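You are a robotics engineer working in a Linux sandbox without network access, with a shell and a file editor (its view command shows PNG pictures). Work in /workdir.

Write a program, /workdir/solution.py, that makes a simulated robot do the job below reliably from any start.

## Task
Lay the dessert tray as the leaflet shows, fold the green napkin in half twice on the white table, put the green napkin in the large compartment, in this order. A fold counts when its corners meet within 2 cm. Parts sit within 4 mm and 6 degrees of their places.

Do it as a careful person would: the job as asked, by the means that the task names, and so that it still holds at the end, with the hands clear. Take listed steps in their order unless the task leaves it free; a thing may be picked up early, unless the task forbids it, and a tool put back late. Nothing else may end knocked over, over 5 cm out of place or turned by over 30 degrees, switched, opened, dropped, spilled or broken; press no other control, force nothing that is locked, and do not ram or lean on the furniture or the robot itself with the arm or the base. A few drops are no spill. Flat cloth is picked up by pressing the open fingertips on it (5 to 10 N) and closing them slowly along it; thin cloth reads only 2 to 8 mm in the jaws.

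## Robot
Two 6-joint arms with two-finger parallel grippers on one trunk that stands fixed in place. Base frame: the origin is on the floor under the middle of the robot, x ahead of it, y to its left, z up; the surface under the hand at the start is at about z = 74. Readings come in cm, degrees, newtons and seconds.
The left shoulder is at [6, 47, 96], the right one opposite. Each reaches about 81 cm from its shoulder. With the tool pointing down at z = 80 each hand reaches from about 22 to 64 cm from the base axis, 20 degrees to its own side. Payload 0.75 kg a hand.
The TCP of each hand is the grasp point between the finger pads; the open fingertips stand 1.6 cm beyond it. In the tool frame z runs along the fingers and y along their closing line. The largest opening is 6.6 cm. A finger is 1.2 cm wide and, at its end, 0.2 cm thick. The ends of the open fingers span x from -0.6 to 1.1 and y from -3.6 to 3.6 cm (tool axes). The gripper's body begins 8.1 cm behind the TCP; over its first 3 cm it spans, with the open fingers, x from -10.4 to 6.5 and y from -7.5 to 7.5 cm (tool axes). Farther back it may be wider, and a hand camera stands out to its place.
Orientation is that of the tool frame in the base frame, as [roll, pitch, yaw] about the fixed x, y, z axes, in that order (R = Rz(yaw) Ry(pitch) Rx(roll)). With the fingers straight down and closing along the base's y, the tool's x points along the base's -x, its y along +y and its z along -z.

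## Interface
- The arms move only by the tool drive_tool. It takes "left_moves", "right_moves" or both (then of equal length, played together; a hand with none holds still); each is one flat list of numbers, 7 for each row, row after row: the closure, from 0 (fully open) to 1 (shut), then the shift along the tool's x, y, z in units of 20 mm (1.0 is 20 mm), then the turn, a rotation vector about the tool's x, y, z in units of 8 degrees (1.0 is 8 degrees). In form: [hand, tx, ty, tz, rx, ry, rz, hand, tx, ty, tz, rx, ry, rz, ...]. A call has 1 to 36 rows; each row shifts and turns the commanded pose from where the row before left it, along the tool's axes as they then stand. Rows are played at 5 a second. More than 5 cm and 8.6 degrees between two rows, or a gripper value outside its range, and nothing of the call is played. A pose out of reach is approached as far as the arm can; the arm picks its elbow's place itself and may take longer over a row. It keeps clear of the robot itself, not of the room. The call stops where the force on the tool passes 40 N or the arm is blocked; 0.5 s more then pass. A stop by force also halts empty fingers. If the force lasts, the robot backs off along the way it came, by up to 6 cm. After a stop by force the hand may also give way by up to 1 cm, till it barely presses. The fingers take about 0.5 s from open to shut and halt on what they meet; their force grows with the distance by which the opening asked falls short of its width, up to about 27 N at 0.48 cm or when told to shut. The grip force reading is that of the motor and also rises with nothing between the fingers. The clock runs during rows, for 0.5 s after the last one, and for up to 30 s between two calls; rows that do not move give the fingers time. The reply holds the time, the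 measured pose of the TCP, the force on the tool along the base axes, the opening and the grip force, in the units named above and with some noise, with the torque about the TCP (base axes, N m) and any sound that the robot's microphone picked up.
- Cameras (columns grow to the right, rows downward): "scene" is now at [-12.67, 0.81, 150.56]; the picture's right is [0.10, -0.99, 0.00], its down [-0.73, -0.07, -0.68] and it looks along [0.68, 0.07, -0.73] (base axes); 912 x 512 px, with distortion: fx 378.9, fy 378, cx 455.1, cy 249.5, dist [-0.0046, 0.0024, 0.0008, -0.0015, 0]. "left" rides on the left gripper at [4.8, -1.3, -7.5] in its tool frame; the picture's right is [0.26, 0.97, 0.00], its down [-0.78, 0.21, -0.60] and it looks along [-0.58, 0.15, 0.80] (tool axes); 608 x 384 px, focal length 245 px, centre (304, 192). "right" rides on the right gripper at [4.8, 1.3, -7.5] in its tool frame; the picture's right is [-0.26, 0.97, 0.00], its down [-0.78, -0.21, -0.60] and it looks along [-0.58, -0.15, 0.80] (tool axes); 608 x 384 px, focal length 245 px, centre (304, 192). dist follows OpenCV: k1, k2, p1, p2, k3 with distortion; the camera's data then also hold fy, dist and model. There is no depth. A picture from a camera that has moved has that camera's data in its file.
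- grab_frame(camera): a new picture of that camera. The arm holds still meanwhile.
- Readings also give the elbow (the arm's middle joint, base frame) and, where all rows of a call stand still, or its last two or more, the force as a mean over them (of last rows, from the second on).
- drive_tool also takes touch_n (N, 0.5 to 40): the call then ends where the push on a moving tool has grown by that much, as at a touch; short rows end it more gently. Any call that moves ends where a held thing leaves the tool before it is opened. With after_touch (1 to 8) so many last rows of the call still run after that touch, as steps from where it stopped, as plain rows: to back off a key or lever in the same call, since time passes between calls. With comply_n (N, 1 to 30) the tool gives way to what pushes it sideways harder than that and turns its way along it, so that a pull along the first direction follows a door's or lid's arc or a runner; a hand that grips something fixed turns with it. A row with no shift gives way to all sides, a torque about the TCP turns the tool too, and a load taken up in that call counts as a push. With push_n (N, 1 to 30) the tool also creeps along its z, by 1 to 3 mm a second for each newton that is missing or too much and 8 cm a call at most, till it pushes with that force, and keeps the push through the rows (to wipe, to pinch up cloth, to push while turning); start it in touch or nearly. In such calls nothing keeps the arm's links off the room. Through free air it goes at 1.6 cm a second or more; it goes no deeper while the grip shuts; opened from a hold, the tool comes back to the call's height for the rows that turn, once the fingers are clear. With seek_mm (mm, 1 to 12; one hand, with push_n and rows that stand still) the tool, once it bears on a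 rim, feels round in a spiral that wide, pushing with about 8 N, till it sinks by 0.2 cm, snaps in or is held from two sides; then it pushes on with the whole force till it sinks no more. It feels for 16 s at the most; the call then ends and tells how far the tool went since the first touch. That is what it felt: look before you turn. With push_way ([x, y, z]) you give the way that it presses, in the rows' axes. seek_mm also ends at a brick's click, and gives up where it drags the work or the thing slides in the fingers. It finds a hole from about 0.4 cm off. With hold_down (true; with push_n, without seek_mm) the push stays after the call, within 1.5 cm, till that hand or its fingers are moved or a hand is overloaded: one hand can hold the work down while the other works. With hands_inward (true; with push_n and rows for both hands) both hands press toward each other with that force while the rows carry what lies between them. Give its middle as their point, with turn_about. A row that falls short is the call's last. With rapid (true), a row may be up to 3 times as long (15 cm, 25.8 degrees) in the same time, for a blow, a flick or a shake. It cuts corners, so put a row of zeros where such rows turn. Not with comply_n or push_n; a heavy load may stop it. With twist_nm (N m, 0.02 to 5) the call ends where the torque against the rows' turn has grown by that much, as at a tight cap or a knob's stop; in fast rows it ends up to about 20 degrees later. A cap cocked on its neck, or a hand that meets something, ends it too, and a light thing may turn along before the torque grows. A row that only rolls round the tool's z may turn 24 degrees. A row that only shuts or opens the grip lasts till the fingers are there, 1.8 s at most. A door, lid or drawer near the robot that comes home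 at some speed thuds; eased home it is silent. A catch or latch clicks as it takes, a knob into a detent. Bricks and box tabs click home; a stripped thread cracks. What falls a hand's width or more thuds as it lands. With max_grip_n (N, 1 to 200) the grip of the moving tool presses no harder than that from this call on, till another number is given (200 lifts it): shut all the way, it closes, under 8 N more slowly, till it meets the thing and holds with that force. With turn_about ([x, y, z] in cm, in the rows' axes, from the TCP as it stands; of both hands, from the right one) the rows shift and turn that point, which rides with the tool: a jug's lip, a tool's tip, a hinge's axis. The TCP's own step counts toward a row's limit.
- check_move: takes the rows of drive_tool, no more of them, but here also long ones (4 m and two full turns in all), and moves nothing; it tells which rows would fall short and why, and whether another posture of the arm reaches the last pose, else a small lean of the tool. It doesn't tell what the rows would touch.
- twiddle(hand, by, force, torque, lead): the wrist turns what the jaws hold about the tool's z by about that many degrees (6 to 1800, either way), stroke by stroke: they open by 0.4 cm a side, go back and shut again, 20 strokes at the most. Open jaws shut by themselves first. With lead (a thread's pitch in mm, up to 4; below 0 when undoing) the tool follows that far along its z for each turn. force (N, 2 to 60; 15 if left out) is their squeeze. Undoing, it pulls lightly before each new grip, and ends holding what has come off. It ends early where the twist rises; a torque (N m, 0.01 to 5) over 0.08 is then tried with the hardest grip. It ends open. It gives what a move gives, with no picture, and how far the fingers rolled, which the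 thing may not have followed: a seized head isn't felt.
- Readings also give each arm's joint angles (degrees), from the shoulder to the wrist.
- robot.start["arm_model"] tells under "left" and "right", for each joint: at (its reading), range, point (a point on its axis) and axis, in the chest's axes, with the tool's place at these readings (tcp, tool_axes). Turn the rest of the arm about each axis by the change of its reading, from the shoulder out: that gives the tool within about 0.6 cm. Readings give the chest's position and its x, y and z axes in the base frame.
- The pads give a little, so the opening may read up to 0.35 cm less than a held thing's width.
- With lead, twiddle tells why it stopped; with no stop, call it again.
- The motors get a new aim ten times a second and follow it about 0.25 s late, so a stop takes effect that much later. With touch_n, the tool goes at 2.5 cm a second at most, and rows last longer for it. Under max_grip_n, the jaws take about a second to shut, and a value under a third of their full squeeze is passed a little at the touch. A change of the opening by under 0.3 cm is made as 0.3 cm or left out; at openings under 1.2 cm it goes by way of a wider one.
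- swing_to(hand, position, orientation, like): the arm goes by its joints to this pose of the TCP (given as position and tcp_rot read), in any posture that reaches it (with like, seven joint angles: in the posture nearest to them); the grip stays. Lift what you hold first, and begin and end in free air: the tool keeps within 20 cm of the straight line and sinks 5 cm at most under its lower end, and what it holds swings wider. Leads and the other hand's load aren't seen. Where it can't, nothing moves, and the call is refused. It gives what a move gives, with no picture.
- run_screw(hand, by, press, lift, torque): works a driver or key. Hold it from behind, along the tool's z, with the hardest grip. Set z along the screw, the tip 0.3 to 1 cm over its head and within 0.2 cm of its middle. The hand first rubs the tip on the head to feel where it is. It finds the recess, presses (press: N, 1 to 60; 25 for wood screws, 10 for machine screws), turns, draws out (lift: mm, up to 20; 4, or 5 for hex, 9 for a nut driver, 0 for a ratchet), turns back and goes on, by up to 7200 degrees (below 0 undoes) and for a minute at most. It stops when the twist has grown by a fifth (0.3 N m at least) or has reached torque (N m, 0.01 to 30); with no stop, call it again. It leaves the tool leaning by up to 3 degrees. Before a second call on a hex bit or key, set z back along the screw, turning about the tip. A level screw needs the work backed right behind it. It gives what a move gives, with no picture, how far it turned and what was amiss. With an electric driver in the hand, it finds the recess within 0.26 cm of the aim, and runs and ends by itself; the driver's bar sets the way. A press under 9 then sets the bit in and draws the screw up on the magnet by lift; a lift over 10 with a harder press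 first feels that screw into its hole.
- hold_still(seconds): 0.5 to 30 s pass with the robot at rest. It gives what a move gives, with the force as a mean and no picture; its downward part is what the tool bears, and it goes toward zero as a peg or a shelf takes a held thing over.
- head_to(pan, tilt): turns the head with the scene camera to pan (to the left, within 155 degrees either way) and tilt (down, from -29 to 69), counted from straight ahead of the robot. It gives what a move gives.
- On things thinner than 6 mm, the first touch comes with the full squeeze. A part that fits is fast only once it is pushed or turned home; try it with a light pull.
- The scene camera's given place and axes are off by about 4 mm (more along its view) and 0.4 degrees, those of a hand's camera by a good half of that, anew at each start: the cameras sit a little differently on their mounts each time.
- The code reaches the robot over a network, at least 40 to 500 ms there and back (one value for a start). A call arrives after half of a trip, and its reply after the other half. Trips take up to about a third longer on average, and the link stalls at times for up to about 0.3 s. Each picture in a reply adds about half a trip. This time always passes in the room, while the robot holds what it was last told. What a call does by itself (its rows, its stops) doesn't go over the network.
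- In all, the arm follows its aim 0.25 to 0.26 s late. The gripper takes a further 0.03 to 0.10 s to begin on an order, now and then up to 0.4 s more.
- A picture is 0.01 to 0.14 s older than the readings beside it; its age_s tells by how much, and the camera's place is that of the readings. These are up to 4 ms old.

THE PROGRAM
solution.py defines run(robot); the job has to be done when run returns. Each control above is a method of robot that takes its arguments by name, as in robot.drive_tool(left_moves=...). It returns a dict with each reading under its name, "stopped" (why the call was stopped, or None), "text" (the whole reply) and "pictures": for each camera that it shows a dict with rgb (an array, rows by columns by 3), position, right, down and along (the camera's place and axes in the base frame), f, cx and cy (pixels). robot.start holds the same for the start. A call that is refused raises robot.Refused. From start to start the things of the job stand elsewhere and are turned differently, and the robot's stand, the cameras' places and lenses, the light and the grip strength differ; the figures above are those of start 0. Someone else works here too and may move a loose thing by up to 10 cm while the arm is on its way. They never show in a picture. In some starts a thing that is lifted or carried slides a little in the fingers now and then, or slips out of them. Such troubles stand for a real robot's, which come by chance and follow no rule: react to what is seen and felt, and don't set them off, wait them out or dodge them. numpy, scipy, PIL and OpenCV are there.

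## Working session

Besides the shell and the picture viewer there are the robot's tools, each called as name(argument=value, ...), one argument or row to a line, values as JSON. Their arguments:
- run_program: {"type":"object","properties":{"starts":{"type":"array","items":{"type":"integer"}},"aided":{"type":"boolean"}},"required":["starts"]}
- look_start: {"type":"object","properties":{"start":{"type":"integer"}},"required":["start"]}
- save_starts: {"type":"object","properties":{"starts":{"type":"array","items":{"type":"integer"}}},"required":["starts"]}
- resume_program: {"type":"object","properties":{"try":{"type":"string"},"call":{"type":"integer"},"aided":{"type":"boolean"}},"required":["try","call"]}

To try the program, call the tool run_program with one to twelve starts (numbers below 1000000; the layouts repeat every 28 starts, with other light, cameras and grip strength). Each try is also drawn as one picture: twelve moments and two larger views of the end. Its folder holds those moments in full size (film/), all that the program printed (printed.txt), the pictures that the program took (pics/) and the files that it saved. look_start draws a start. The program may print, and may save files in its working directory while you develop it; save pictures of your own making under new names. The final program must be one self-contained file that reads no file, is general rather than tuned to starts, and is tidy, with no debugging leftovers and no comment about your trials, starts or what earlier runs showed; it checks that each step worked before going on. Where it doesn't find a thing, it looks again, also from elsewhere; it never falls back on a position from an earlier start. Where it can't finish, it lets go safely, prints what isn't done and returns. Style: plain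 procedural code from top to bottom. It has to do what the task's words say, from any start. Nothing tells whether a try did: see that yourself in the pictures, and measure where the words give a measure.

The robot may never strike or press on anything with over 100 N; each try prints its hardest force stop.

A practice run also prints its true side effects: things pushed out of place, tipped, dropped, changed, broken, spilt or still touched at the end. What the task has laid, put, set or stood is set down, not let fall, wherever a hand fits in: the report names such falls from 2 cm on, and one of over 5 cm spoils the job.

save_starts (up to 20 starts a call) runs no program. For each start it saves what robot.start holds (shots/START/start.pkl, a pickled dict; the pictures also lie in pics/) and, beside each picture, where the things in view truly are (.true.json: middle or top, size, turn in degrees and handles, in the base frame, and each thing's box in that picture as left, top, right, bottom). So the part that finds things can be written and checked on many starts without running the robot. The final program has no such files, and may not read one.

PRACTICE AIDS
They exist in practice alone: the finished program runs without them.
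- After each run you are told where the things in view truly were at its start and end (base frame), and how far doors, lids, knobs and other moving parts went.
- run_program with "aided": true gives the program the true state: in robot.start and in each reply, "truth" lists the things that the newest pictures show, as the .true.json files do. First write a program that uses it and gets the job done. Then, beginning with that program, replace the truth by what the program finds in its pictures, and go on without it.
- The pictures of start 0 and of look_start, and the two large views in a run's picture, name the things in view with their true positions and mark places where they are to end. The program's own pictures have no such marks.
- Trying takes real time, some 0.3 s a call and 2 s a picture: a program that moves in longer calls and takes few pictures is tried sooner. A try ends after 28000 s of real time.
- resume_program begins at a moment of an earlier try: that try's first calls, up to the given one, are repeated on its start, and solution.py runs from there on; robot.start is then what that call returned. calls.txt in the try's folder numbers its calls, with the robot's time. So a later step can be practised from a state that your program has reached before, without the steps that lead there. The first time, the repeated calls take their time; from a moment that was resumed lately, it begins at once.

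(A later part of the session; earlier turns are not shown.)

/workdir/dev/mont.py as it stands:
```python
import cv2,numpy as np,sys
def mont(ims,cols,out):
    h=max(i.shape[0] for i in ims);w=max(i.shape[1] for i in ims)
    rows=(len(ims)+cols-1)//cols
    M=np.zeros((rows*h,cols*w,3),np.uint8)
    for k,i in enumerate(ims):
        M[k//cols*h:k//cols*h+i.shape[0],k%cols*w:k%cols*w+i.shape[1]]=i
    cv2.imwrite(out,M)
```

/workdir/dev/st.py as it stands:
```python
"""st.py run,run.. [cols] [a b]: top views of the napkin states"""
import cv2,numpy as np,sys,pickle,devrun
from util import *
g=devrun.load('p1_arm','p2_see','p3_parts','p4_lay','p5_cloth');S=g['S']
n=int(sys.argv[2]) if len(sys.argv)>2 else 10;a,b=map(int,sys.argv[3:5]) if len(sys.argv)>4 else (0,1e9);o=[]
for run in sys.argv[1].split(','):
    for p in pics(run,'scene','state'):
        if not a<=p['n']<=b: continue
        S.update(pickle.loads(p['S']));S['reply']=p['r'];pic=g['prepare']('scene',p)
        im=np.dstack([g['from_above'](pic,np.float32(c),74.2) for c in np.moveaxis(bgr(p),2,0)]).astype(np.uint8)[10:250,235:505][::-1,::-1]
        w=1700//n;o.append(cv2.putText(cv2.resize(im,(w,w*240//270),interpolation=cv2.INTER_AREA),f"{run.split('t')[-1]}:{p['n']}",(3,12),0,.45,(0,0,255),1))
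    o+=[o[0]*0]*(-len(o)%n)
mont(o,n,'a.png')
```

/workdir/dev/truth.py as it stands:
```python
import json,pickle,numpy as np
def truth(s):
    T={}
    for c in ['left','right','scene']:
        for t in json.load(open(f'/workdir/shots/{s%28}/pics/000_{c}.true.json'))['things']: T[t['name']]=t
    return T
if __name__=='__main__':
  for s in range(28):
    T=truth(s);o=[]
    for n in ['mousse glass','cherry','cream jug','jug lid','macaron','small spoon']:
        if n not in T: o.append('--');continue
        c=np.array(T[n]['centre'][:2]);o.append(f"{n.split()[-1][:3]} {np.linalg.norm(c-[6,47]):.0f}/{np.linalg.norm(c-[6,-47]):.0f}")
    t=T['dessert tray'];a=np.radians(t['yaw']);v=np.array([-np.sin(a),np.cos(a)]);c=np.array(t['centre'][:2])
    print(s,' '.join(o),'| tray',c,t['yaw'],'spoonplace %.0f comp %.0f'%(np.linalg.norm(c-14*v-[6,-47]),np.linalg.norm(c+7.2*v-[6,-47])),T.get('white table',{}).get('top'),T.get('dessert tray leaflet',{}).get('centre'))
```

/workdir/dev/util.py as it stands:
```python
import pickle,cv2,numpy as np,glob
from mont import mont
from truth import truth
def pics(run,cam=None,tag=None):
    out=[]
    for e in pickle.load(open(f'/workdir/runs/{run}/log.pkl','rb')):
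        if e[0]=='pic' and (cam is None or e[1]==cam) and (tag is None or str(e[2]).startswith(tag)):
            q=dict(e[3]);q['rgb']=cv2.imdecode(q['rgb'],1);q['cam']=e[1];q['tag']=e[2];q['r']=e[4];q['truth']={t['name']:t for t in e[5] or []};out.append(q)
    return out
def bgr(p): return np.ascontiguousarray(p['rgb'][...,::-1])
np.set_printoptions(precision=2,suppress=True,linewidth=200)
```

```bash
cd /workdir/runs; head -1 060_start28/out.txt 059_start0/out.txt; for s in 0 7 10 11 13 17 27 5 12 23 4 19; do echo "== $s $(grep RAISED 059_start$s/out.txt)"; grep -h "STATE" 059_start$s/out.txt | awk '{printf "%s%s ", ($4=="[]"?"|":""), ($4=="[]"?$5:($4 ~ /,/ ?"B":"L"))} END {print ""}'; grep -h "## \|EVEN\|STRIP \|FOLD\|BORDER\|STOP" 059_start$s/out.txt | sed 's/real.*//; s/open [0-9.]* //' | cut -c1-135; done
```

```text
==> 060_start28/out.txt <==
18:11:52

==> 059_start0/out.txt <==
17:18:13
== 0 0 RAISED 5.0
|0.23 L B |0.69 |0.65 L B |0.65 |0.84 
  STOP 18 quick_start>move>follow>drive stopped in row 13 (right hand): the held thing left the tool; the commanded pose is now the mea
  STOP 113 take_corners>pinch>set_jaws>drive stopped in row 3 (left hand): the held thing left the tool; the commanded pose is now the 
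174 FOLD [43.4   8.37] 28.88 90.66 55.89 -6.0 [True, True]
177 BORDER [-0.6 -0.6] [-1. -1.]
188 EVEN left [ 6.5  -6.25] excess -1.0 w 0.18
193 EVEN left [ 6.5 -6. ] excess -0.75 w 0.21
195 EVEN right [ 6.23 -5.91] excess 0.68 w 0.21
201 ## strip t 570.6 R [ 2.6  1.  -0.4] L [1.1 1.8 1.1] [0 3 1 2]
202 STRIP [14.75 14.   14.25] [8.2 8.  7.8 7.6 7.9 7.7 7.7 7.7 7.5 7.8 8.1 7.9 7.9 8.2 8.2]
217 ## square t 614.6 gap 3.78 K [49.4 -5.  74.6] [[-1.0, -0.5, -0.4], [-0.6, 1.8, 1.1], [0.0, -1.7, -0.2], [1.4, 0.3, -0.5]] 
232 ## towed t 659.2 gap 3.75 K [56.9  5.4 74.6] [[0.9, -0.4, -0.4], [-1.4, -1.2, 1.0], [1.6, 0.7, -0.2], [-1.0, 1.1, -0.5]] 
235 ## towed t 661.7 gap 3.75 K [56.9  5.4 74.6] [[0.9, -0.4, -0.4], [-1.4, -1.2, 1.0], [1.6, 0.7, -0.2], [-1.0, 1.1, -0.5]] 
238 ## towed t 665.7 gap 3.73 K [60.4 -0.1 74.6] [[0.8, -0.5, -0.4], [-1.6, -1.0, 1.1], [1.6, 0.4, -0.2], [-0.8, 1.2, -0.5]] 
241 ## towed t 669.6 gap 3.8 K [62.5 -7.4 74.6] [[0.7, -0.6, -0.4], [-1.7, -0.9, 1.1], [1.7, 0.2, -0.2], [-0.7, 1.3, -0.5]] 
244 ## towed t 674.1 gap 3.11 K [ 64.  -17.8  75.7] [[0.6, -0.1, -0.8], [-1.7, -0.6, 0.7], [1.5, -0.5, 0.5], [-0.5, 1.1, -0.5]] 
251 ## stowed t 686.9 gap 3.1 K [ 64.  -17.8  75.6] [[0.6, -0.1, -0.7], [-1.7, -0.6, 0.7], [1.4, -0.5, 0.6], [-0.4, 1.1, -0.5]] 
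259 ## stowed t 707.4 gap 3.73 K [ 62.  -19.8  75.2] [[0.6, -0.1, -0.4], [-1.8, -0.5, 1.1], [1.7, -0.6, -0.2], [-0.5, 1.2, -0.5]] 
== 7 0 RAISED 7.0
|0.23 L B |0.79 |0.34 |0.25 L B |0.81 |0.87 |0.26 L |0.18 L |0.2 
  STOP 13 main>quick_start>set_jaws>drive stopped in row 1 (left hand): the force on the tool passed its limit at 40 N (the readings ar
  STOP 18 quick_start>move>follow>drive stopped in row 15 (right hand): the force on the tool passed its limit at 40 N (the readings ar
  STOP 45 quick_start>move>follow>drive stopped in row 17 (right hand): the force on the tool passed its limit at 40 N (the readings ar
105 FOLD [50.45  6.27] 28.3 96.62 60 -6.0 [True, True]
108 BORDER [-0.6 -0.6] [-1. -1.]
121 EVEN left [ 6.75 -6.11] excess -0.61 w 0.22
123 EVEN right [ 6.18 -6.  ] excess 0.53 w 0.2
129 ## strip t 327.1 R [1.3 0.3 0. ] L [0.  0.3 0.1] [0 1 3 2]
130 STRIP [14.5  14.25 14.  ] [7.4 8.2 8.2 7.8 8.1 7.9 7.7 7.5 7.6 7.7 7.7 7.8 7.8 7.6 7.7]
147 ## square t 372.4 gap 3.08 K [48.7 -5.  74.2] [[0.5, 0.6, -0.1], [1.2, 0.4, 0.0], [-1.3, -1.4, -0.1], [-0.3, 0.3, 0.1]] 
162 ## towed t 410.1 gap 3.72 K [58.2  5.7 74.2] [[-1.2, -0.7, -0.1], [-1.4, -0.1, 0.0], [2.3, 0.3, -0.1], [0.3, 0.4, 0.1]] 
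165 ## towed t 411.1 gap 3.74 K [58.2  5.7 74.2] [[-1.3, -0.7, -0.1], [-1.4, 0.0, 0.0], [2.3, 0.3, -0.1], [0.3, 0.4, 0.1]] 
168 ## towed t 413.9 gap 14.48 K [61.8  0.7 74.2] [[-5.4, 3.8, -0.1], [-5.6, 3.8, 0.0], [6.4, -4.2, -0.1], [4.6, -3.4, 0.0]] 
171 ## towed t 416.3 gap 22.33 K [62.7 -5.2 74.2] [[-7.9, 6.9, 0.0], [-8.5, 6.6, 0.1], [8.9, -7.4, -0.1], [7.5, -6.2, 0.0]] 
174 ## towed t 419.6 gap 22.47 K [ 61.6 -15.2  75.8] [[-7.2, 8.0, -1.3], [-7.9, 7.3, -1.5], [7.8, -8.4, 2.0], [7.1, -7.0, 0.8]] 
181 ## stowed t 429.9 gap 22.62 K [ 61.6 -15.2  75.8] [[-7.2, 8.2, -1.3], [-7.9, 7.4, -1.5], [7.8, -8.4, 2.0], [7.1, -7.0, 0.8]] 
246 FOLD [48.57  9.14] 29.37 91.94 60 -6.0 [True, True]
249 BORDER [-0.6  0.6] [-1.  1.]
259 EVEN left [ 2.5 -4.5] excess -3.25 w 0.2
264 EVEN left [ 2.75 -3.02] excess -1.52 w 0.25
269 EVEN left [ 3.25 -3.51] excess -1.51 w 0.28
274 EVEN left [ 3.25 -3.8 ] excess -1.8 w 0.25
279 EVEN left [ 7.23 -6.25] excess -0.27 w 0.25
281 EVEN right [ 6.5  -5.74] excess 1.11 w 0.22
286 EVEN right [ 6.06 -6.75] excess -0.34 w 0.45
292 ## strip t 674.7 R [-2.6  6.2  0.7] L [-14.    3.7   0.2] [2 1 3 0]
293 STRIP [15.75 16.   16.25] [7.2 7.2 7.3 7.3 7.5 7.5 7.5 7.6 7.8 7.8 8.1 7.9 8.1 7.9 7.9]
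305 ## square t 709.3 gap 13.36 K [48.2 -3.3 74.2] [[-8.0, -5.1, -0.1], [1.5, 4.3, -0.1], [3.9, -2.0, -0.1], [2.6, 2.7, 0.3]] 
== 10 0 RAISED 3.8
|0.21 L B |0.52 |0.51 L B |0.33 L B |0.69 |0.83 |0.82 |0.73 |0.8 |0.81 |0.68 |0.86 
  STOP 25 quick_start>move>follow>drive stopped in row 19 (right hand): the force on the tool passed its limit at 40 N (the readings ar
201 FOLD [47.76  9.49] 29.12 88.09 60 -6.0 [True, True]
204 BORDER [-0.6 -0.6] [-1. -1.]
215 EVEN left [ 5.85 -6.25] excess -1.65 w 0.2
220 EVEN left [ 5.72 -6.5 ] excess -2.03 w 0.19
225 EVEN left [ 5.78 -6.5 ] excess -1.97 w 0.22
230 EVEN left [ 5.94 -5.75] excess -1.06 w 0.22
235 EVEN left [ 5.86 -6.  ] excess -1.39 w 0.18
240 EVEN right [ 2.5  -6.25] excess -3.4 w 0.2
245 EVEN right [ 4.  -6.5] excess -2.15 w 0.2
250 EVEN right [ 3.69 -6.25] excess -2.21 w 0.17
255 EVEN right [ 3.58 -3.33] excess 0.6 w 0.25
289 FOLD [47.79  9.15] 29.38 88.0 60 -6.0 [True, True]
292 BORDER [0.6 0. ] [-1. -1.]
305 EVEN left [ 6.63 -6.25] excess 0.33 w 0.2
307 EVEN right [ 5.   -4.25] excess 2.3 w 0.22
312 EVEN right [ 4.5  -4.16] excess 1.89 w 0.22
317 EVEN right [ 4.5  -4.34] excess 1.71 w 0.24
322 EVEN right [ 4.63 -4.49] excess 1.69 w 0.22
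327 EVEN right [ 4.54 -3.75] excess 2.34 w 0.2
348 FOLD [45.57  9.61] 29.37 93.0 60 -6.0 [True, True]
351 BORDER [-0.6 -0.6] [ 1. -1.]
365 EVEN left [ 7.48 -5.25] excess 0.98 w 0.22
370 EVEN left [ 7.48 -5.  ] excess 1.23 w 0.19
375 EVEN left [ 2.5  -5.25] excess -4.0 w 0.2
380 EVEN left [ 7.48 -5.13] excess 1.1 w 0.22
== 11 0 RAISED 5.0
|0.24 L B |0.33 L B |0.78 |0.82 |0.51 L B |0.38 L B |0.32 L B |0.63 |0.64 L B 
  STOP 16 quick_start>grip>set_jaws>drive stopped in row 1 (left hand): the held thing left the tool; the commanded pose is now the mea
165 FOLD [43.2   9.12] 29.38 89.02 56.68 -6.0 [True, True]
168 BORDER [ 0.6 -0.6] [ 1. -1.]
178 EVEN left [ 5.54 -6.5 ] excess -1.01 w 0.22
183 EVEN left [ 6.12 -6.25] excess -0.18 w 0.22
185 EVEN right [ 4.44 -7.5 ] excess -1.51 w 0.22
190 EVEN right [ 4.  -7.5] excess -1.95 w 0.22
195 EVEN right [ 3.39 -6.96] excess -2.02 w 0.22
200 EVEN right [ 3.21 -5.75] excess -0.99 w 0.2
206 ## strip t 459.1 R [ 5.5  1.9 -0.5] L [ 0.1  2.7 -0.5] [0 1 3 2]
207 STRIP [15.25 15.75 16.  ] [12.3 12.4 11.9 11.5 11.4 11.1 11.2 10.4 10.3 10.   9.4  8.8  8.5  8.4  8.3]
== 13 0 RAISED 7.0
|0.23 L B |0.75 |0.85 |0.8 |0.8 |0.31 |0.18 L B |0.28 L |0.24 L B |0.53 L |0.36 
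  STOP 30 quick_start>move>follow>drive stopped in row 17 (right hand): the force on the tool passed its limit at 44 N (the readings ar
  STOP 63 take_corners>pinch>set_jaws>drive stopped in row 2 (left hand): the force on the tool passed its limit at 40 N (the readings 
108 FOLD [45.95  9.62] 29.38 89.02 60 -6.0 [True, True]
111 BORDER [0.6 0.6] [-1.  1.]
124 EVEN left [ 2.5 -5.5] excess -3.05 w 0.0
126 EVEN right [ 6.75 -6.5 ] excess 1.8 w 0.23
131 EVEN right [ 6.16 -7.01] excess 0.7 w 0.57
149 FOLD [45.7   8.87] 28.88 90.0 60 -6.0 [True, True]
152 BORDER [0.6 0.6] [1. 1.]
163 EVEN left [ 5.96 -6.25] excess -0.34 w 0.23
165 EVEN right [ 4.33 -6.75] excess -0.87 w 0.21
170 EVEN right [ 4.46 -7.21] excess -1.2 w 0.23
175 EVEN right [ 4.01 -5.85] excess -0.29 w 0.37
181 ## strip t 374.6 R [-0.7  0.8 -0.2] L [0.1 0.3 0.1] [2 1 3 0]
182 STRIP [13.5 14.  14. ] [8.5 8.5 8.6 8.3 8.7 8.9 8.8 8.5 8.6 8.5 8.5 7.9 8.3 8.2 7.9]
195 ## square t 403.6 gap 1.14 K [49.7 -4.9 74.4] [[-0.5, -0.4, 0.1], [-0.3, 0.3, -0.0], [0.6, -0.3, 0.1], [0.2, 0.5, -0.0]] 
210 ## towed t 442.0 gap 1.42 K [59.6  5.5 74.3] [[0.8, -0.3, -0.0], [-0.4, -0.3, -0.0], [-0.1, 0.8, -0.0], [-0.2, -0.3, 0.1]] 
213 ## towed t 443.6 gap 3.41 K [60.1  4.4 74.4] [[1.4, -1.1, -0.1], [-0.9, 0.5, -0.1], [-0.8, 1.5, 0.1], [0.4, -1.0, 0.1]] 
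216 ## towed t 446.3 gap 11.47 K [61.4 -1.  74.4] [[4.0, -4.0, 0.0], [-3.5, 3.4, -0.0], [-3.7, 4.5, 0.0], [3.1, -3.8, -0.0]] 
219 ## towed t 448.9 gap 13.09 K [61.2 -7.  74.6] [[4.8, -4.3, 0.3], [-4.2, 3.6, -0.3], [-4.6, 4.8, 0.0], [4.0, -4.1, 0.0]] 
222 ## towed t 452.2 gap 15.02 K [ 62.4 -17.   75.3] [[4.8, -5.4, 1.0], [-4.1, 4.6, -1.1], [-4.7, 6.1, -0.8], [4.1, -5.1, 0.9]] 
229 ## stowed t 462.6 gap 15.02 K [ 62.4 -17.   75.3] [[4.8, -5.4, 1.0], [-4.1, 4.6, -1.1], [-4.7, 6.1, -0.8], [4.1, -5.1, 0.8]] 
== 17 0 RAISED 3.8
|0.23 L B |0.58 |0.75 |0.73 |0.77 L B |0.72 |0.84 |0.81 
205 FOLD [46.41 10.13] 29.0 91.44 60 -4.5 [True, True]
208 BORDER [-0.6  0.6] [-1.  1.]
223 EVEN left [ 3. -5.] excess -3.25 w 0.0
225 EVEN right [ 5.64 -6.1 ] excess -0.12 w 0.2
229 FOLD [47.73  9.9 ] 28.89 86.97 60 -4.5 [True, True]
232 BORDER [-0.6  0.6] [-1.  1.]
  STOP 241 do_napkin>fold_once>set_jaws>drive stopped in row 5 (left hand): the held thing left the tool; the commanded pose is now the
243 EVEN left [ 6.5  -5.75] excess -0.5 w 0.2
245 EVEN right [ 5.74 -6.2 ] excess -0.11 w 0.22
251 ## strip t 683.0 R [-2.2  2.2 -1.9] L [-0.4  0.3  0. ] [2 1 3 0]
252 STRIP [15.   14.25 14.5 ] [8.6 8.3 8.3 7.7 8.  7.9 7.9 7.6 7.8 7.8 7.8 7.7 7.7 7.9 7.6]
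265 ## square t 720.6 gap 3.5 K [48.9 -3.8 75.7] [[0.2, -0.9, 0.6], [-1.0, 1.6, -1.1], [0.9, -0.8, 0.6], [-0.2, 0.1, -0.0]] 
280 ## towed t 771.3 gap 3.56 K [58.3  5.7 75.8] [[0.6, 0.5, 0.5], [-0.8, -1.6, -1.2], [0.3, 1.2, 0.7], [-0.0, -0.2, -0.1]] 
283 ## towed t 773.9 gap 3.48 K [58.3  5.7 75.8] [[0.6, 0.5, 0.5], [-0.8, -1.5, -1.2], [0.3, 1.2, 0.7], [-0.0, -0.1, -0.1]] 
286 ## towed t 778.3 gap 3.48 K [65.  -3.5 75.8] [[0.7, 0.3, 0.5], [-1.3, -1.2, -1.2], [0.6, 1.1, 0.7], [-0.1, -0.2, -0.0]] 
289 ## towed t 782.4 gap 3.53 K [ 67.4 -11.7  75.8] [[0.7, 0.3, 0.5], [-1.4, -1.1, -1.2], [0.7, 1.1, 0.7], [-0.1, -0.1, -0.0]] 
292 ## towed t 787.2 gap 3.07 K [ 66.1 -22.5  76.2] [[0.8, -0.1, 0.3], [-1.6, -0.2, -0.9], [0.9, 0.6, 0.7], [-0.1, -0.3, -0.2]] 
== 27 0 RAISED 5.0
|0.24 L B |0.71 |0.82 |0.49 L B |0.33 L B |0.37 L B |0.35 L B |0.76 |0.86 
  STOP 29 quick_start>move>follow>drive stopped in row 28 (left hand): the force on the tool passed its limit at 40 N (the readings are
96 FOLD [47.39  8.78] 29.12 91.71 60 -6.0 [True, True]
99 BORDER [-0.6 -0.6] [ 1. -1.]
108 EVEN left [ 7.26 -4.76] excess 1.25 w 0.2
113 EVEN left [ 6.78 -5.5 ] excess 0.03 w 0.26
115 EVEN right [ 3.79 -6.54] excess -2.4 w 0.2
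120 EVEN right [ 4.54 -6.75] excess -1.86 w 0.2
125 EVEN right [ 4.99 -6.75] excess -1.41 w 0.2
130 EVEN right [ 5.51 -6.76] excess -0.9 w 0.2
136 ## strip t 315.2 R [ 0.1  2.  -0.1] L [-3.1  2.2 -0.5] [0 1 3 2]
137 STRIP [14.75 16.   17.  ] [7.6 7.7 7.8 8.  8.1 8.2 8.1 8.  8.1 8.2 7.8 8.  7.8 8.  8.1]
299 FOLD [47.07  5.12] 29.38 88.54 60 -6.0 [True, True]
302 BORDER [-0.6 -0.6] [-1. -1.]
== 5 0 RAISED 7.0
|0.2 L |0.3 L B |0.3 L B |0.26 |0.25 L B |0.36 L B |0.27 L B 
  STOP 5 quick_start>grip>set_jaws>drive stopped in row 1 (left hand): the force on the tool passed its limit at 40 N (the readings are
  STOP 9 quick_start>move>follow>drive stopped in row 25 (left hand): the force on the tool passed its limit at 40 N (the readings are 
  STOP 127 guide>move>follow>drive stopped in row 8 (left hand): the force on the tool passed its limit at 40 N (the readings are from 
  STOP 129 guide>move>follow>drive stopped in row 21 (left hand): the force on the tool passed its limit at 40 N (the readings are from
  STOP 137 park>move>follow>drive stopped in row 3 (left hand): the force on the tool passed its limit at 40 N (the readings are from a
== 12 0 RAISED 3.8
|0.24 L B |0.67 |0.8 |0.8 |0.82 |0.73 |0.82 |0.8 L B |0.71 |0.81 
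127 FOLD [45.33  9.28] 29.13 90.37 60 -6.0 [True, True]
130 BORDER [-0.6  0.6] [ 1. -1.]
139 EVEN left [ 7.21 -5.25] excess 0.71 w 0.2
144 EVEN left [ 7.29 -5.  ] excess 1.04 w 0.2
149 EVEN left [ 7.23 -5.  ] excess 0.98 w 0.2
154 EVEN left [ 7.11 -5.25] excess 0.61 w 0.22
156 EVEN right [ 5.25 -6.67] excess -1.07 w 0.2
161 EVEN right [ 5.15 -7.  ] excess -1.5 w 0.2
166 EVEN right [ 4.5 -7. ] excess -2.15 w 0.22
171 EVEN right [ 4.75 -6.35] excess -1.25 w 0.18
176 EVEN right [ 4.75 -6.31] excess -1.21 w 0.2
265 FOLD [44.11  7.25] 29.25 93.47 60 -6.0 [True, True]
268 BORDER [-0.6 -0.6] [-1. -1.]
285 EVEN left [ 6.75 -6.  ] excess -0.5 w 0.22
287 EVEN right [ 6.57 -6.24] excess 0.69 w 0.2
293 ## strip t 660.7 R [0.3 1.7 0.4] L [0.1 1.1 0.3] [0 3 1 2]
294 STRIP [15.25 14.5  15.  ] [8.3 8.3 7.8 7.6 7.6 7.9 7.9 7.7 8.  7.7 7.8 7.8 8.1 8.3 8.4]
307 ## square t 693.3 gap 2.61 K [50.4 -4.6 74.6] [[0.1, -0.5, -0.6], [0.0, 1.2, 1.2], [-0.5, -0.8, -0.4], [0.2, 0.2, -0.4]] 
322 ## towed t 733.6 gap 2.69 K [56.5  1.4 74.6] [[0.5, 0.0, -0.5], [-1.2, 0.2, 1.3], [0.8, -0.4, -0.4], [-0.1, 0.2, -0.4]] 
325 ## towed t 738.5 gap 2.69 K [ 54.6 -15.3  74.6] [[0.4, 0.1, -0.5], [-1.2, 0.2, 1.3], [0.8, -0.4, -0.4], [-0.2, 0.2, -0.4]] 
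328 ## towed t 741.1 gap 1.81 K [ 54.  -21.8  75.6] [[0.5, 0.1, -0.6], [-1.0, 0.2, 0.4], [0.3, -0.4, 0.8], [0.1, 0.1, -0.8]] 
== 23 0 RAISED 5.0
|0.2 L B |0.72 |0.86 |0.82 |0.79 |0.83 |0.7 |0.86 |0.75 |0.83 |0.69 |0.87 
  STOP 26 quick_start>move>follow>drive stopped in row 19 (right hand): the force on the tool passed its limit at 40 N (the readings ar
  STOP 48 take_corners>pinch>set_jaws>drive stopped in row 3 (left hand): the held thing left the tool; the commanded pose is now the m
96 FOLD [43.65  8.63] 29.37 90.73 60 -6.0 [True, True]
99 BORDER [-0.6  0.6] [-1.  1.]
109 EVEN left [ 2.75 -5.  ] excess -3.5 w 0.0
111 EVEN right [ 6.5  -6.04] excess 0.81 w 0.22
116 EVEN right [ 6.75 -5.75] excess 1.35 w 0.18
121 EVEN right [ 6.86 -5.84] excess 1.37 w 0.22
126 EVEN right [ 6.4  -5.51] excess 1.24 w 0.18
131 EVEN right [ 7.18 -5.51] excess 2.02 w 0.0
135 FOLD [44.51  7.71] 28.75 84.46 60 -6.0 [True, True]
138 BORDER [-0.6  0.6] [-1.  1.]
151 EVEN left [ 2.78 -5.  ] excess -3.48 w 0.0
153 EVEN right [ 5.22 -5.75] excess -0.18 w 0.22
172 FOLD [43.46  9.5 ] 29.12 89.98 60 -6.0 [True, True]
175 BORDER [0.6 0.6] [1. 1.]
186 EVEN left [ 5.75 -6.5 ] excess -0.8 w 0.22
191 EVEN left [ 5.54 -6.91] excess -1.42 w 0.18
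  STOP 195 even_out>move>follow>drive stopped in row 2 (left hand): the held thing left the tool; the commanded pose is now the measure
196 EVEN left [ 5.96 -6.5 ] excess -0.59 w 0.0
198 EVEN right [ 4.6  -4.91] excess 1.25 w 0.22
203 EVEN right [ 3.14 -4.21] excess 0.47 w 0.18
222 FOLD [43.82  9.5 ] 29.12 90.47 60 -6.0 [True, True]
225 BORDER [-0.6  0.6] [-1.  1.]
236 EVEN left [ 3.   -4.25] excess -2.5 w 0.22
241 EVEN left [ 3.5  -4.26] excess -2.01 w 0.18
246 EVEN left [ 6.5  -4.51] excess 0.74 w 0.0
248 EVEN right [ 6.59 -5.75] excess 1.19 w 0.22
  STOP 252 even_out>move>follow>drive stopped in row 2 (left hand): the held thing left the tool; the commanded pose is now the measure
253 EVEN right [ 6.44 -5.75] excess 1.04 w 0.18
258 EVEN right [ 6.46 -6.  ] excess 0.81 w 0.0
277 FOLD [44.45  8.62] 29.37 89.99 60 -6.0 [True, True]
280 BORDER [-0.6  0.6] [1. 1.]
290 EVEN left [ 6.52 -6.5 ] excess -1.23 w 0.22
295 EVEN left [ 5.75 -6.75] excess -2.25 w 0.18
300 EVEN left [ 4.8 -6.5] excess -2.95 w 0.18
305 EVEN left [ 5.75 -5.75] excess -1.25 w 0.32
  STOP 309 even_out>move>follow>drive stopped in row 2 (left hand): the held thing left the tool; the commanded pose is now the measure
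310 EVEN left [ 5.75 -5.75] excess -1.25 w 0.0
312 EVEN right [ 4.99 -4.84] excess 0.5 w 0.18
331 FOLD [43.69  8.75] 29.12 89.95 60 -6.0 [True, True]
334 BORDER [ 0.6 -0.6] [-1.  1.]
348 EVEN left [ 6.5 -6. ] excess 0.45 w 0.18
350 EVEN right [ 4.92 -6.29] excess 0.18 w 0.22
356 ## strip t 721.3 R [ 4.1  2.1 -0.1] L [-0.1  3.1 -0.1] [2 3 1 0]
357 STRIP [12.75 13.5  14.  ] [9.2 9.3 9.4 9.2 9.3 9.4 9.2 8.8 9.2 9.  8.9 8.5 8.6 8.7 8.3]
370 ## square t 752.1 gap 5.81 K [47.7 -4.8 74.2] [[0.8, -1.2, -0.1], [1.1, 2.3, 0.0], [-3.3, -1.5, 0.0], [1.3, 0.5, -0.1]] 
385 ## towed t 791.9 gap 5.8 K [58.4  2.2 74.2] [[1.3, 1.3, -0.1], [-2.4, 0.5, 0.0], [2.3, -2.9, 0.0], [-1.0, 1.0, -0.1]] 
388 ## towed t 795.4 gap 5.62 K [61.1 -8.3 74.2] [[1.4, 0.8, -0.1], [-2.4, 0.6, 0.0], [2.0, -2.9, 0.0], [-1.1, 1.4, -0.1]] 
391 ## towed t 797.9 gap 5.54 K [ 61.6 -15.2  74.2] [[1.5, 0.7, -0.1], [-2.4, 0.7, 0.0], [2.0, -2.8, 0.0], [-1.0, 1.6, -0.1]] 
394 ## towed t 800.3 gap 5.42 K [ 62.3 -22.2  74.1] [[1.6, 0.2, -0.0], [-2.2, 0.8, 0.1], [1.7, -2.9, -0.0], [-1.0, 1.9, -0.0]] 
397 ## towed t 803.4 gap 5.2 K [ 61.8 -31.4  75.8] [[1.4, -0.2, 0.7], [-1.6, 0.8, -1.0], [0.6, -2.8, 0.7], [-0.4, 2.1, -0.3]] 
404 ## stowed t 814.1 gap 5.2 K [ 61.9 -31.4  75.8] [[1.5, -0.2, 0.7], [-1.6, 0.9, -1.0], [0.6, -2.9, 0.7], [-0.4, 2.1, -0.3]] 
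== 4 0 RAISED 7.0
|0.21 L B |0.52 L B |0.34 L B |0.62 |0.66 |0.58 L B |0.44 L B |0.77 
  STOP 271 take_corners>pinch>set_jaws>drive stopped in row 3 (right hand): the held thing left the tool; the commanded pose is now the
== 19 0 RAISED 3.8
|0.24 L |0.24 |0.25 L B |0.46 L B |0.32 L B |0.34 L B |0.55 |0.54 L B |0.58 |0.84 
  STOP 153 lift>move>follow>drive stopped in row 3 (left hand): the held thing left the tool; the commanded pose is now the measured on
334 FOLD [46.23  9.76] 29.13 91.87 60 -6.0 [True, True]
337 BORDER [-0.6 -0.6] [ 1. -1.]
```

```bash
cd /workdir/dev; sed -i "s/        if not a<=p\['n'\]<=b: continue/        if not a<=p['n']<=b or 'spread_out' not in p['who'] and 'strip_is' not in p['who']: continue/; s/    o+=\[o\[0\]\*0\]\*(-len(o)%n)/o+=[o[0]*0]*(-len(o)%n)/" st.py; python st.py 059_start0,059_start7,059_start10,059_start11,059_start13,059_start17 11
```

```text
(no output)
```

View /workdir/dev/a.png

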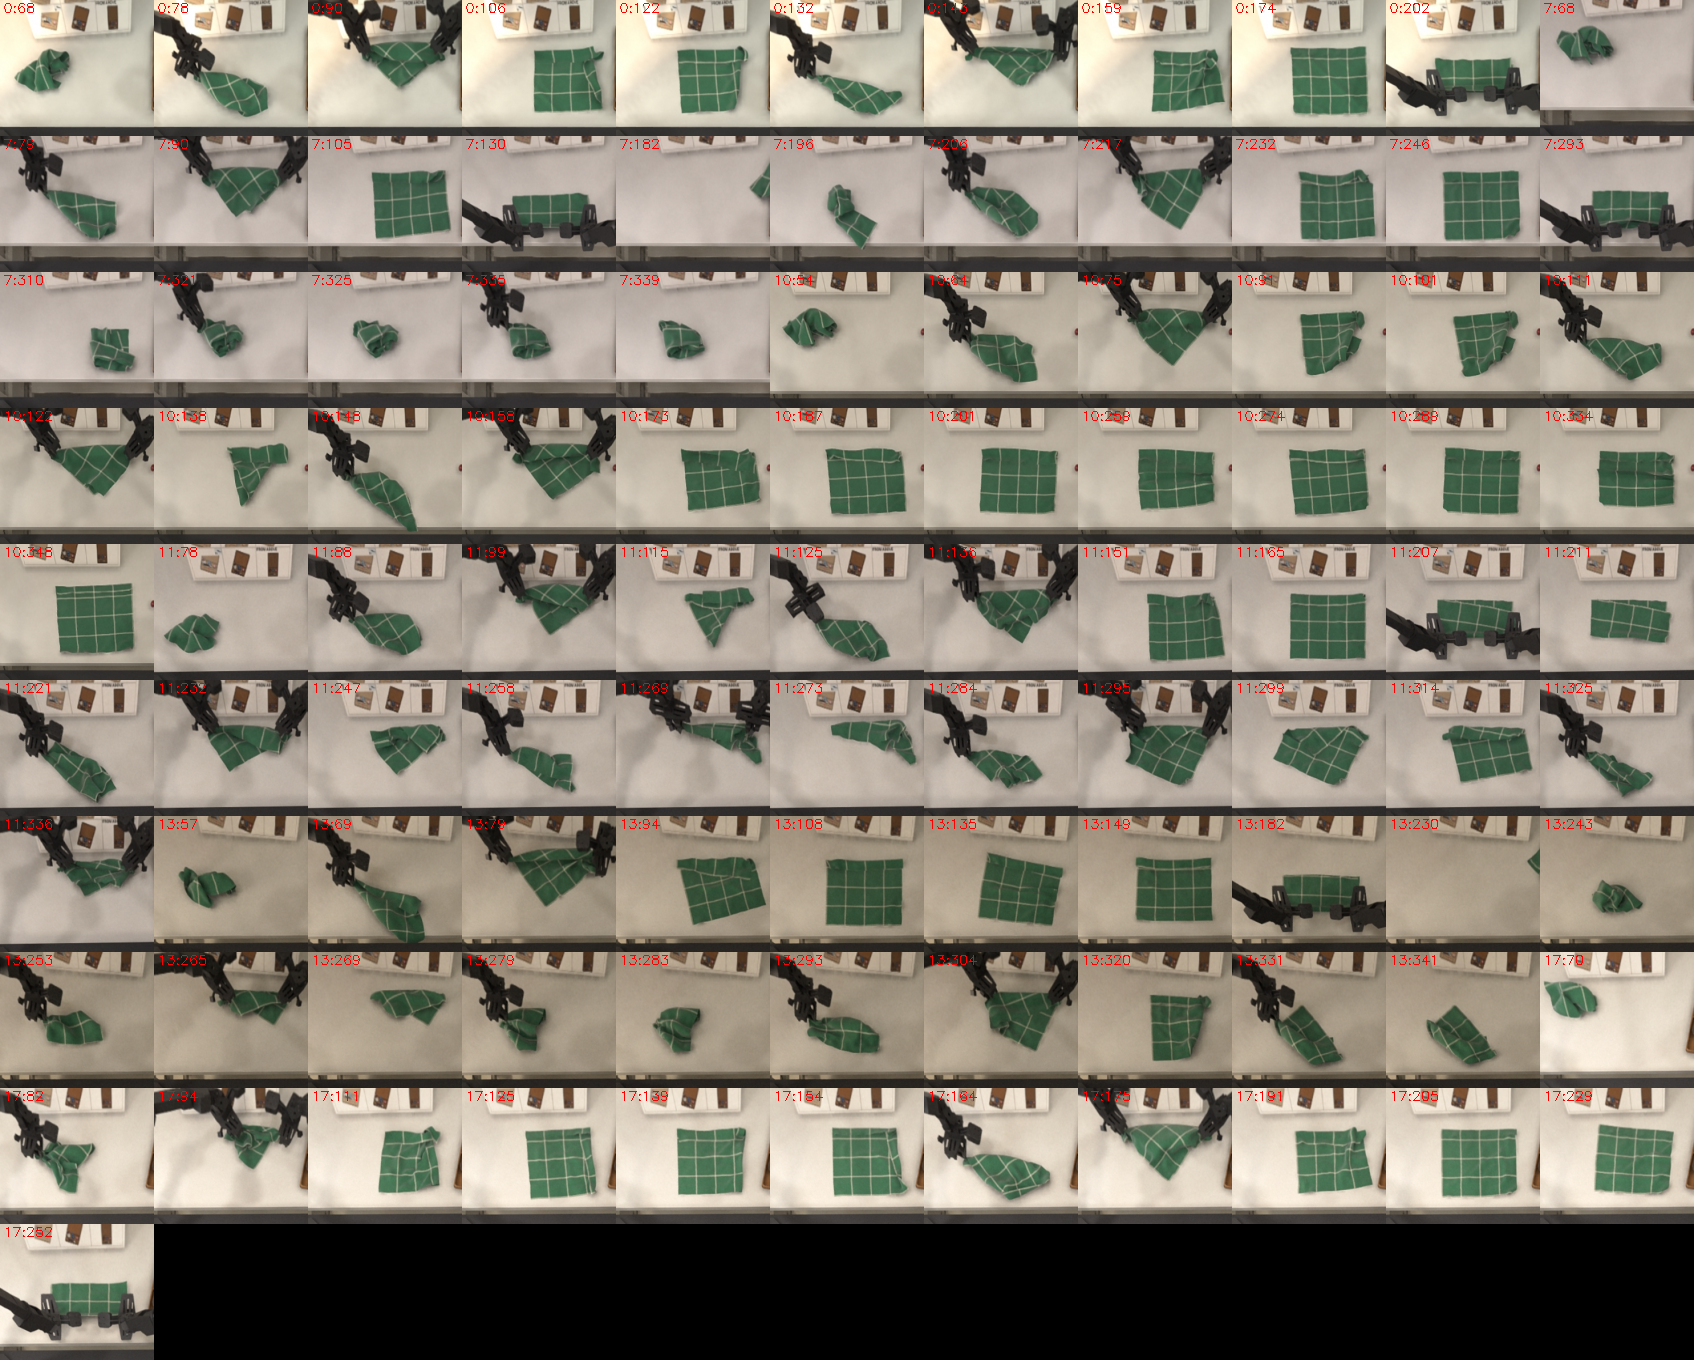

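```bash
cd /workdir/dev; cat > mv.py <<'E'
"""mv.py batch start:call,call ... (env N cols): chosen pictures of several runs"""
import cv2,numpy as np,sys,os
from util import *
n=int(os.environ.get('N',4));w=min(1700//n,608);o=[]
for a in sys.argv[2:]:
    s,c=a.split(':');P={p['n']:p for p in pics(f'{sys.argv[1]}_start{s}')}
    for k in map(int,c.split(',')):
        p=P[min(P,key=lambda j:abs(j-k))]
        o.append(cv2.putText(cv2.resize(bgr(p)[190:370,290:575] if p['cam']=='scene' else bgr(p),(w,w*12//19),interpolation=cv2.INTER_CUBIC),f"{s}:{p['n']} {p['cam'][0]}",(3,14),0,.5,(0,255,255),2))
o+=[o[0]*0]*(-len(o)%n);mont(o,n,'a.png')
E
python mv.py 059 0:199,200 7:127,128 12:291,292 17:249,250 27:134,135 23:354,355 13:179,180 11:204,205; python - <<'E'
from util import *
for s,k in ((0,201),(7,129),(12,293),(17,251),(27,136),(23,356),(13,181),(11,206)):
    p=[p for p in pics(f'059_start{s}','scene') if p['n']==k][0];print(s,np.round(p['truth']['green napkin']['own_corners'],1).tolist())
E
```

```text
0 [[49.5, -5.0, 75.4], [50.3, 27.2, 74.1], [51.4, 29.0, 75.2], [52.1, -4.0, 75.0]]
7 [[50.2, -4.6, 74.1], [51.5, -4.3, 74.1], [50.7, 28.9, 74.2], [50.7, 28.6, 74.1]]
12 [[51.2, -5.4, 74.1], [51.2, 27.5, 74.1], [51.3, 28.6, 74.4], [51.5, -3.7, 74.5]]
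17 [[51.0, 28.6, 74.1], [48.3, -2.6, 74.6], [50.5, -4.8, 76.5], [51.4, 28.3, 74.1]]
27 [[51.3, -6.6, 74.2], [51.4, -4.6, 74.1], [50.6, 29.0, 74.1], [53.7, 26.8, 74.6]]
23 [[51.5, 29.3, 74.1], [51.6, 26.2, 74.2], [46.2, -6.3, 74.2], [50.3, -4.2, 74.1]]
13 [[52.0, 28.6, 74.2], [50.2, -4.4, 74.4], [50.9, -5.2, 74.6], [51.9, 28.3, 74.1]]
11 [[46.9, -7.4, 74.6], [52.4, -5.5, 74.1], [53.6, 27.9, 74.1], [53.5, 25.2, 74.6]]
```

View /workdir/dev/a.png

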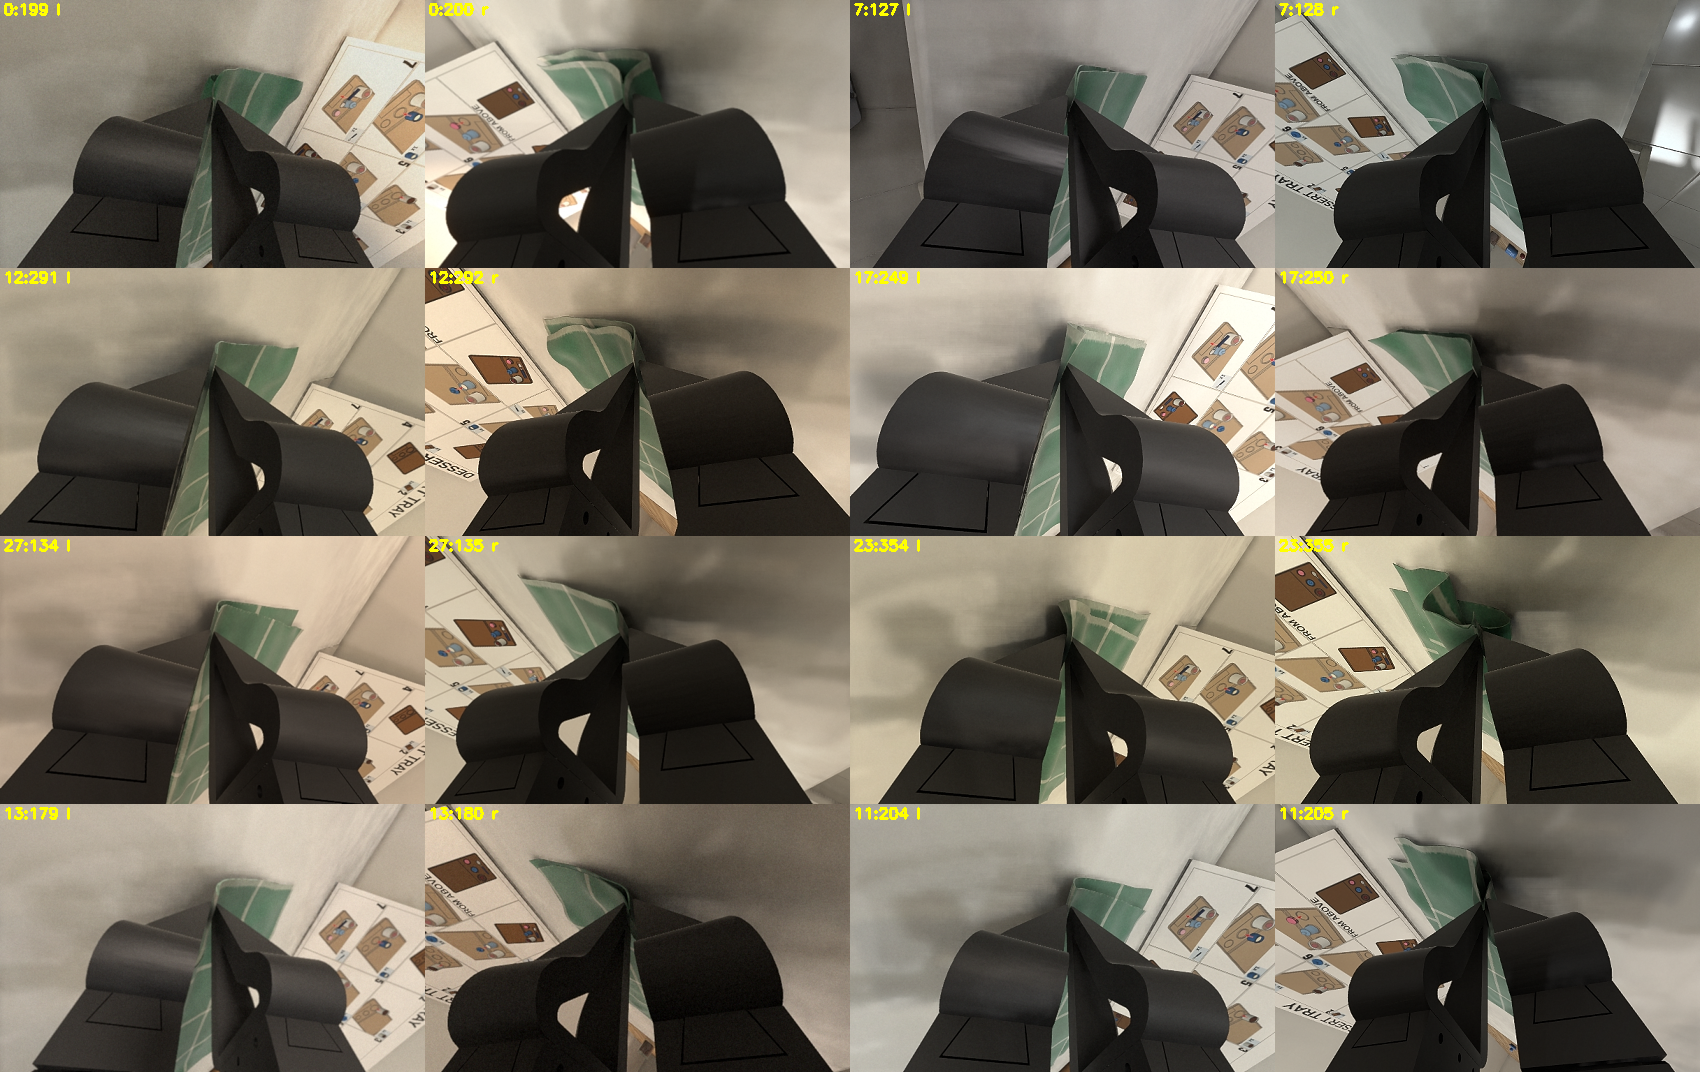

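```bash
cd /workdir/dev; grep -h -A1 "^def \|^PINCH\|^MARGIN" old5a.txt old5b.txt | grep -v "^--" | cut -c1-150 | grep "def \|\"\"\"\|PINCH\|MARGIN" | head -70; for f in x4 x5 x6 x7 x8 x9 x10 x11 x12 x13 x14; do echo "== $f: $(grep -h "^def " $f.py | tr '\n' ' ' | cut -c1-200)"; done
```

```text
PINCH = 5.4                                     # opening from which cloth is pinched up
MARGIN = 1.0                                    # of cloth round each fingertip
def cloth_map(pic, z=TABLE + 0.2):
    """The cells of the table that the napkin covers in this picture."""
def outline(cloth):
    """Points round the cloth, a cell apart."""
def cross(a, b):
def corners_of(ring):
    """The outline's corners: place, way inward, and how far each is from being sharp and square."""
def square(corner):
def strays(ring, a, b):
    """How far the outline is, at the most, from the line between two places."""
def free_edges(ring):
    """The pairs of the napkin's own corners between which a whole edge lies straight, the right hand's first."""
def fingertips(hand):
def holds_cloth(*hands):
def hand_pose(hand, place, yaw, level_tips=False, opening=0.0):
    """The cost and the pose of the most upright hand whose fingertips are at that place."""
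def plan_pinch(hand, cloth, corner, turns=(0, 15, -15, 30, -30, 45, -45, 180, 150, -150)):
    """The cost, spot and yaw of the pinch nearest to a corner that has both fingertips well on the cloth."""
def pinch(hand, spot, yaw, corner=None):
    """Press the open fingertips on the cloth and close them along it; tells whether it is held."""
def take_corner(hand, cloth, corner, **choice):
def let_go(*hands):
    set_jaws(hands, PINCH, 3)
def guide(stops, step=2.0, rest=1):
    """Take the fingertips through places; each stop gives a hand's place and yaw. Tells whether the cloth is kept."""
def find_lane():
    """The y at which the right hand can work on the napkin clear of the tray."""
def trail():
    """Let the napkin hang from the left hand, then draw it out along the table, so that a corner trails."""
def abreast(x, z, span):
    """A stop with both hands side by side, x beyond the table's edge and z above it."""
def hang_and_lay(span, ending):
    """Lift the napkin with both hands, hold it taut and lay it down away from the robot."""
def spread_out():
    """Open the napkin till one whole edge lies free toward the robot; returns its map and that edge."""
PINCH = 5.4                                     # opening from which cloth is pinched up
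MARGIN = 1.0                                    # of cloth round each fingertip
def cloth_map(pic, z=TABLE + 0.2):
    """The cells of the table that the napkin covers in this picture."""
def outline(cloth):
    """Points round the cloth, a cell apart."""
def cross(a, b):
def corners_of(ring):
    """The outline's corners: place, way inward, and how far each is from being sharp and square."""
def strays(ring, a, b):
    """How far the outline is, at the most, from the line between two places."""
def area(cloth):
    """How much of the table the napkin covers, as a share of its own size."""
def stripe(pic, cloth, through, way, reach=4.0):
    """The points, from edge to edge, of the napkin's white stripe that runs this way near that place."""
def fingertips(hand):
def holds_cloth(*hands):
def hand_pose(hand, place, yaw, level_tips=False, opening=0.0):
    """The cost and the pose of the most upright hand whose fingertips are at that place."""
def plan_pinch(hand, cloth, corner, turns=(0, 15, -15, 30, -30, 45, -45, 180, 150, -150)):
    """The cost, spot and yaw of the pinch nearest to a corner that has both fingertips well on the cloth."""
def pinch(poses):
    """Press the open fingertips on the cloth and close them along it; tells whether it is held."""
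def take_corner(hand, cloth, corner, **choice):
def let_go(*hands):
    set_jaws(hands, PINCH, 3)
def guide(stops, step=2.0, rest=1):
    """Take the fingertips through places; each stop gives a hand's place and yaw. Tells whether the cloth is kept."""
def find_lane():
    """The y at which the right hand can work on the napkin clear of the tray."""
def trail():
    """Let the napkin hang from the left hand, then draw it out along the table, so that a corner trails."""
def abreast(x, z, span):
== x4: def best_pose(hand,spot,yaws,leans=(0,15,-15,30,-30,40,50,60)): def pinch(hand,spot,yaws,opening=3.6,force=6,corner=None): def about(d): return [heading(d)+a for a in (0,15,-15,180)] def trail(): def 
== x5: def trail2(y=58): def main(robot): 
== x6: def rect(cloth): def gaps(tag): def main(robot): 
== x7: def rect(cloth): def gaps(tag): def corners(cam='scene'): def rel(tag,inward): def second(): def main(robot): 
== x8: def corners(): def probe(spot,yaw,depth,opening=5.4,steps=4,hand='right',lift=False): def main(robot): def gather(hand,pin,inward,depth=0.3,opening=6.6,n=8): def up_and_down(pin,inward,yaw,length): de
== x9: def corners(cam='scene'): def rel(tag,inward): def main(robot): def main(robot): 
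== x10: def relay(end,way=90,travel_by=23,span=30): def swing_pose(C,alpha,beta,r,flip,tilt=0,z0=1.2): def show(tag): def swing(stops): def first(): def main(robot): 
== x11: def corner_gaps(tag): def main(robot): 
== x12: def gather(hand,pin,inward,depth=0.3,opening=6.6,n=8): def kk(tag,cam='scene'): def do_swing(): def main(robot): 
== x13: def tow(hand,yaw0,h0,stops,L_=13): def main(robot): 
== x14: def tow(hand,yaw0,h0,stops,L_=13): def gather(hand,edge,inward,side,bite=4,depth=0.5,opening=6.6,n=10): def drop(hand,h): def main0(robot): def main4(robot): def main(robot): globals()[f'main{START}']
```

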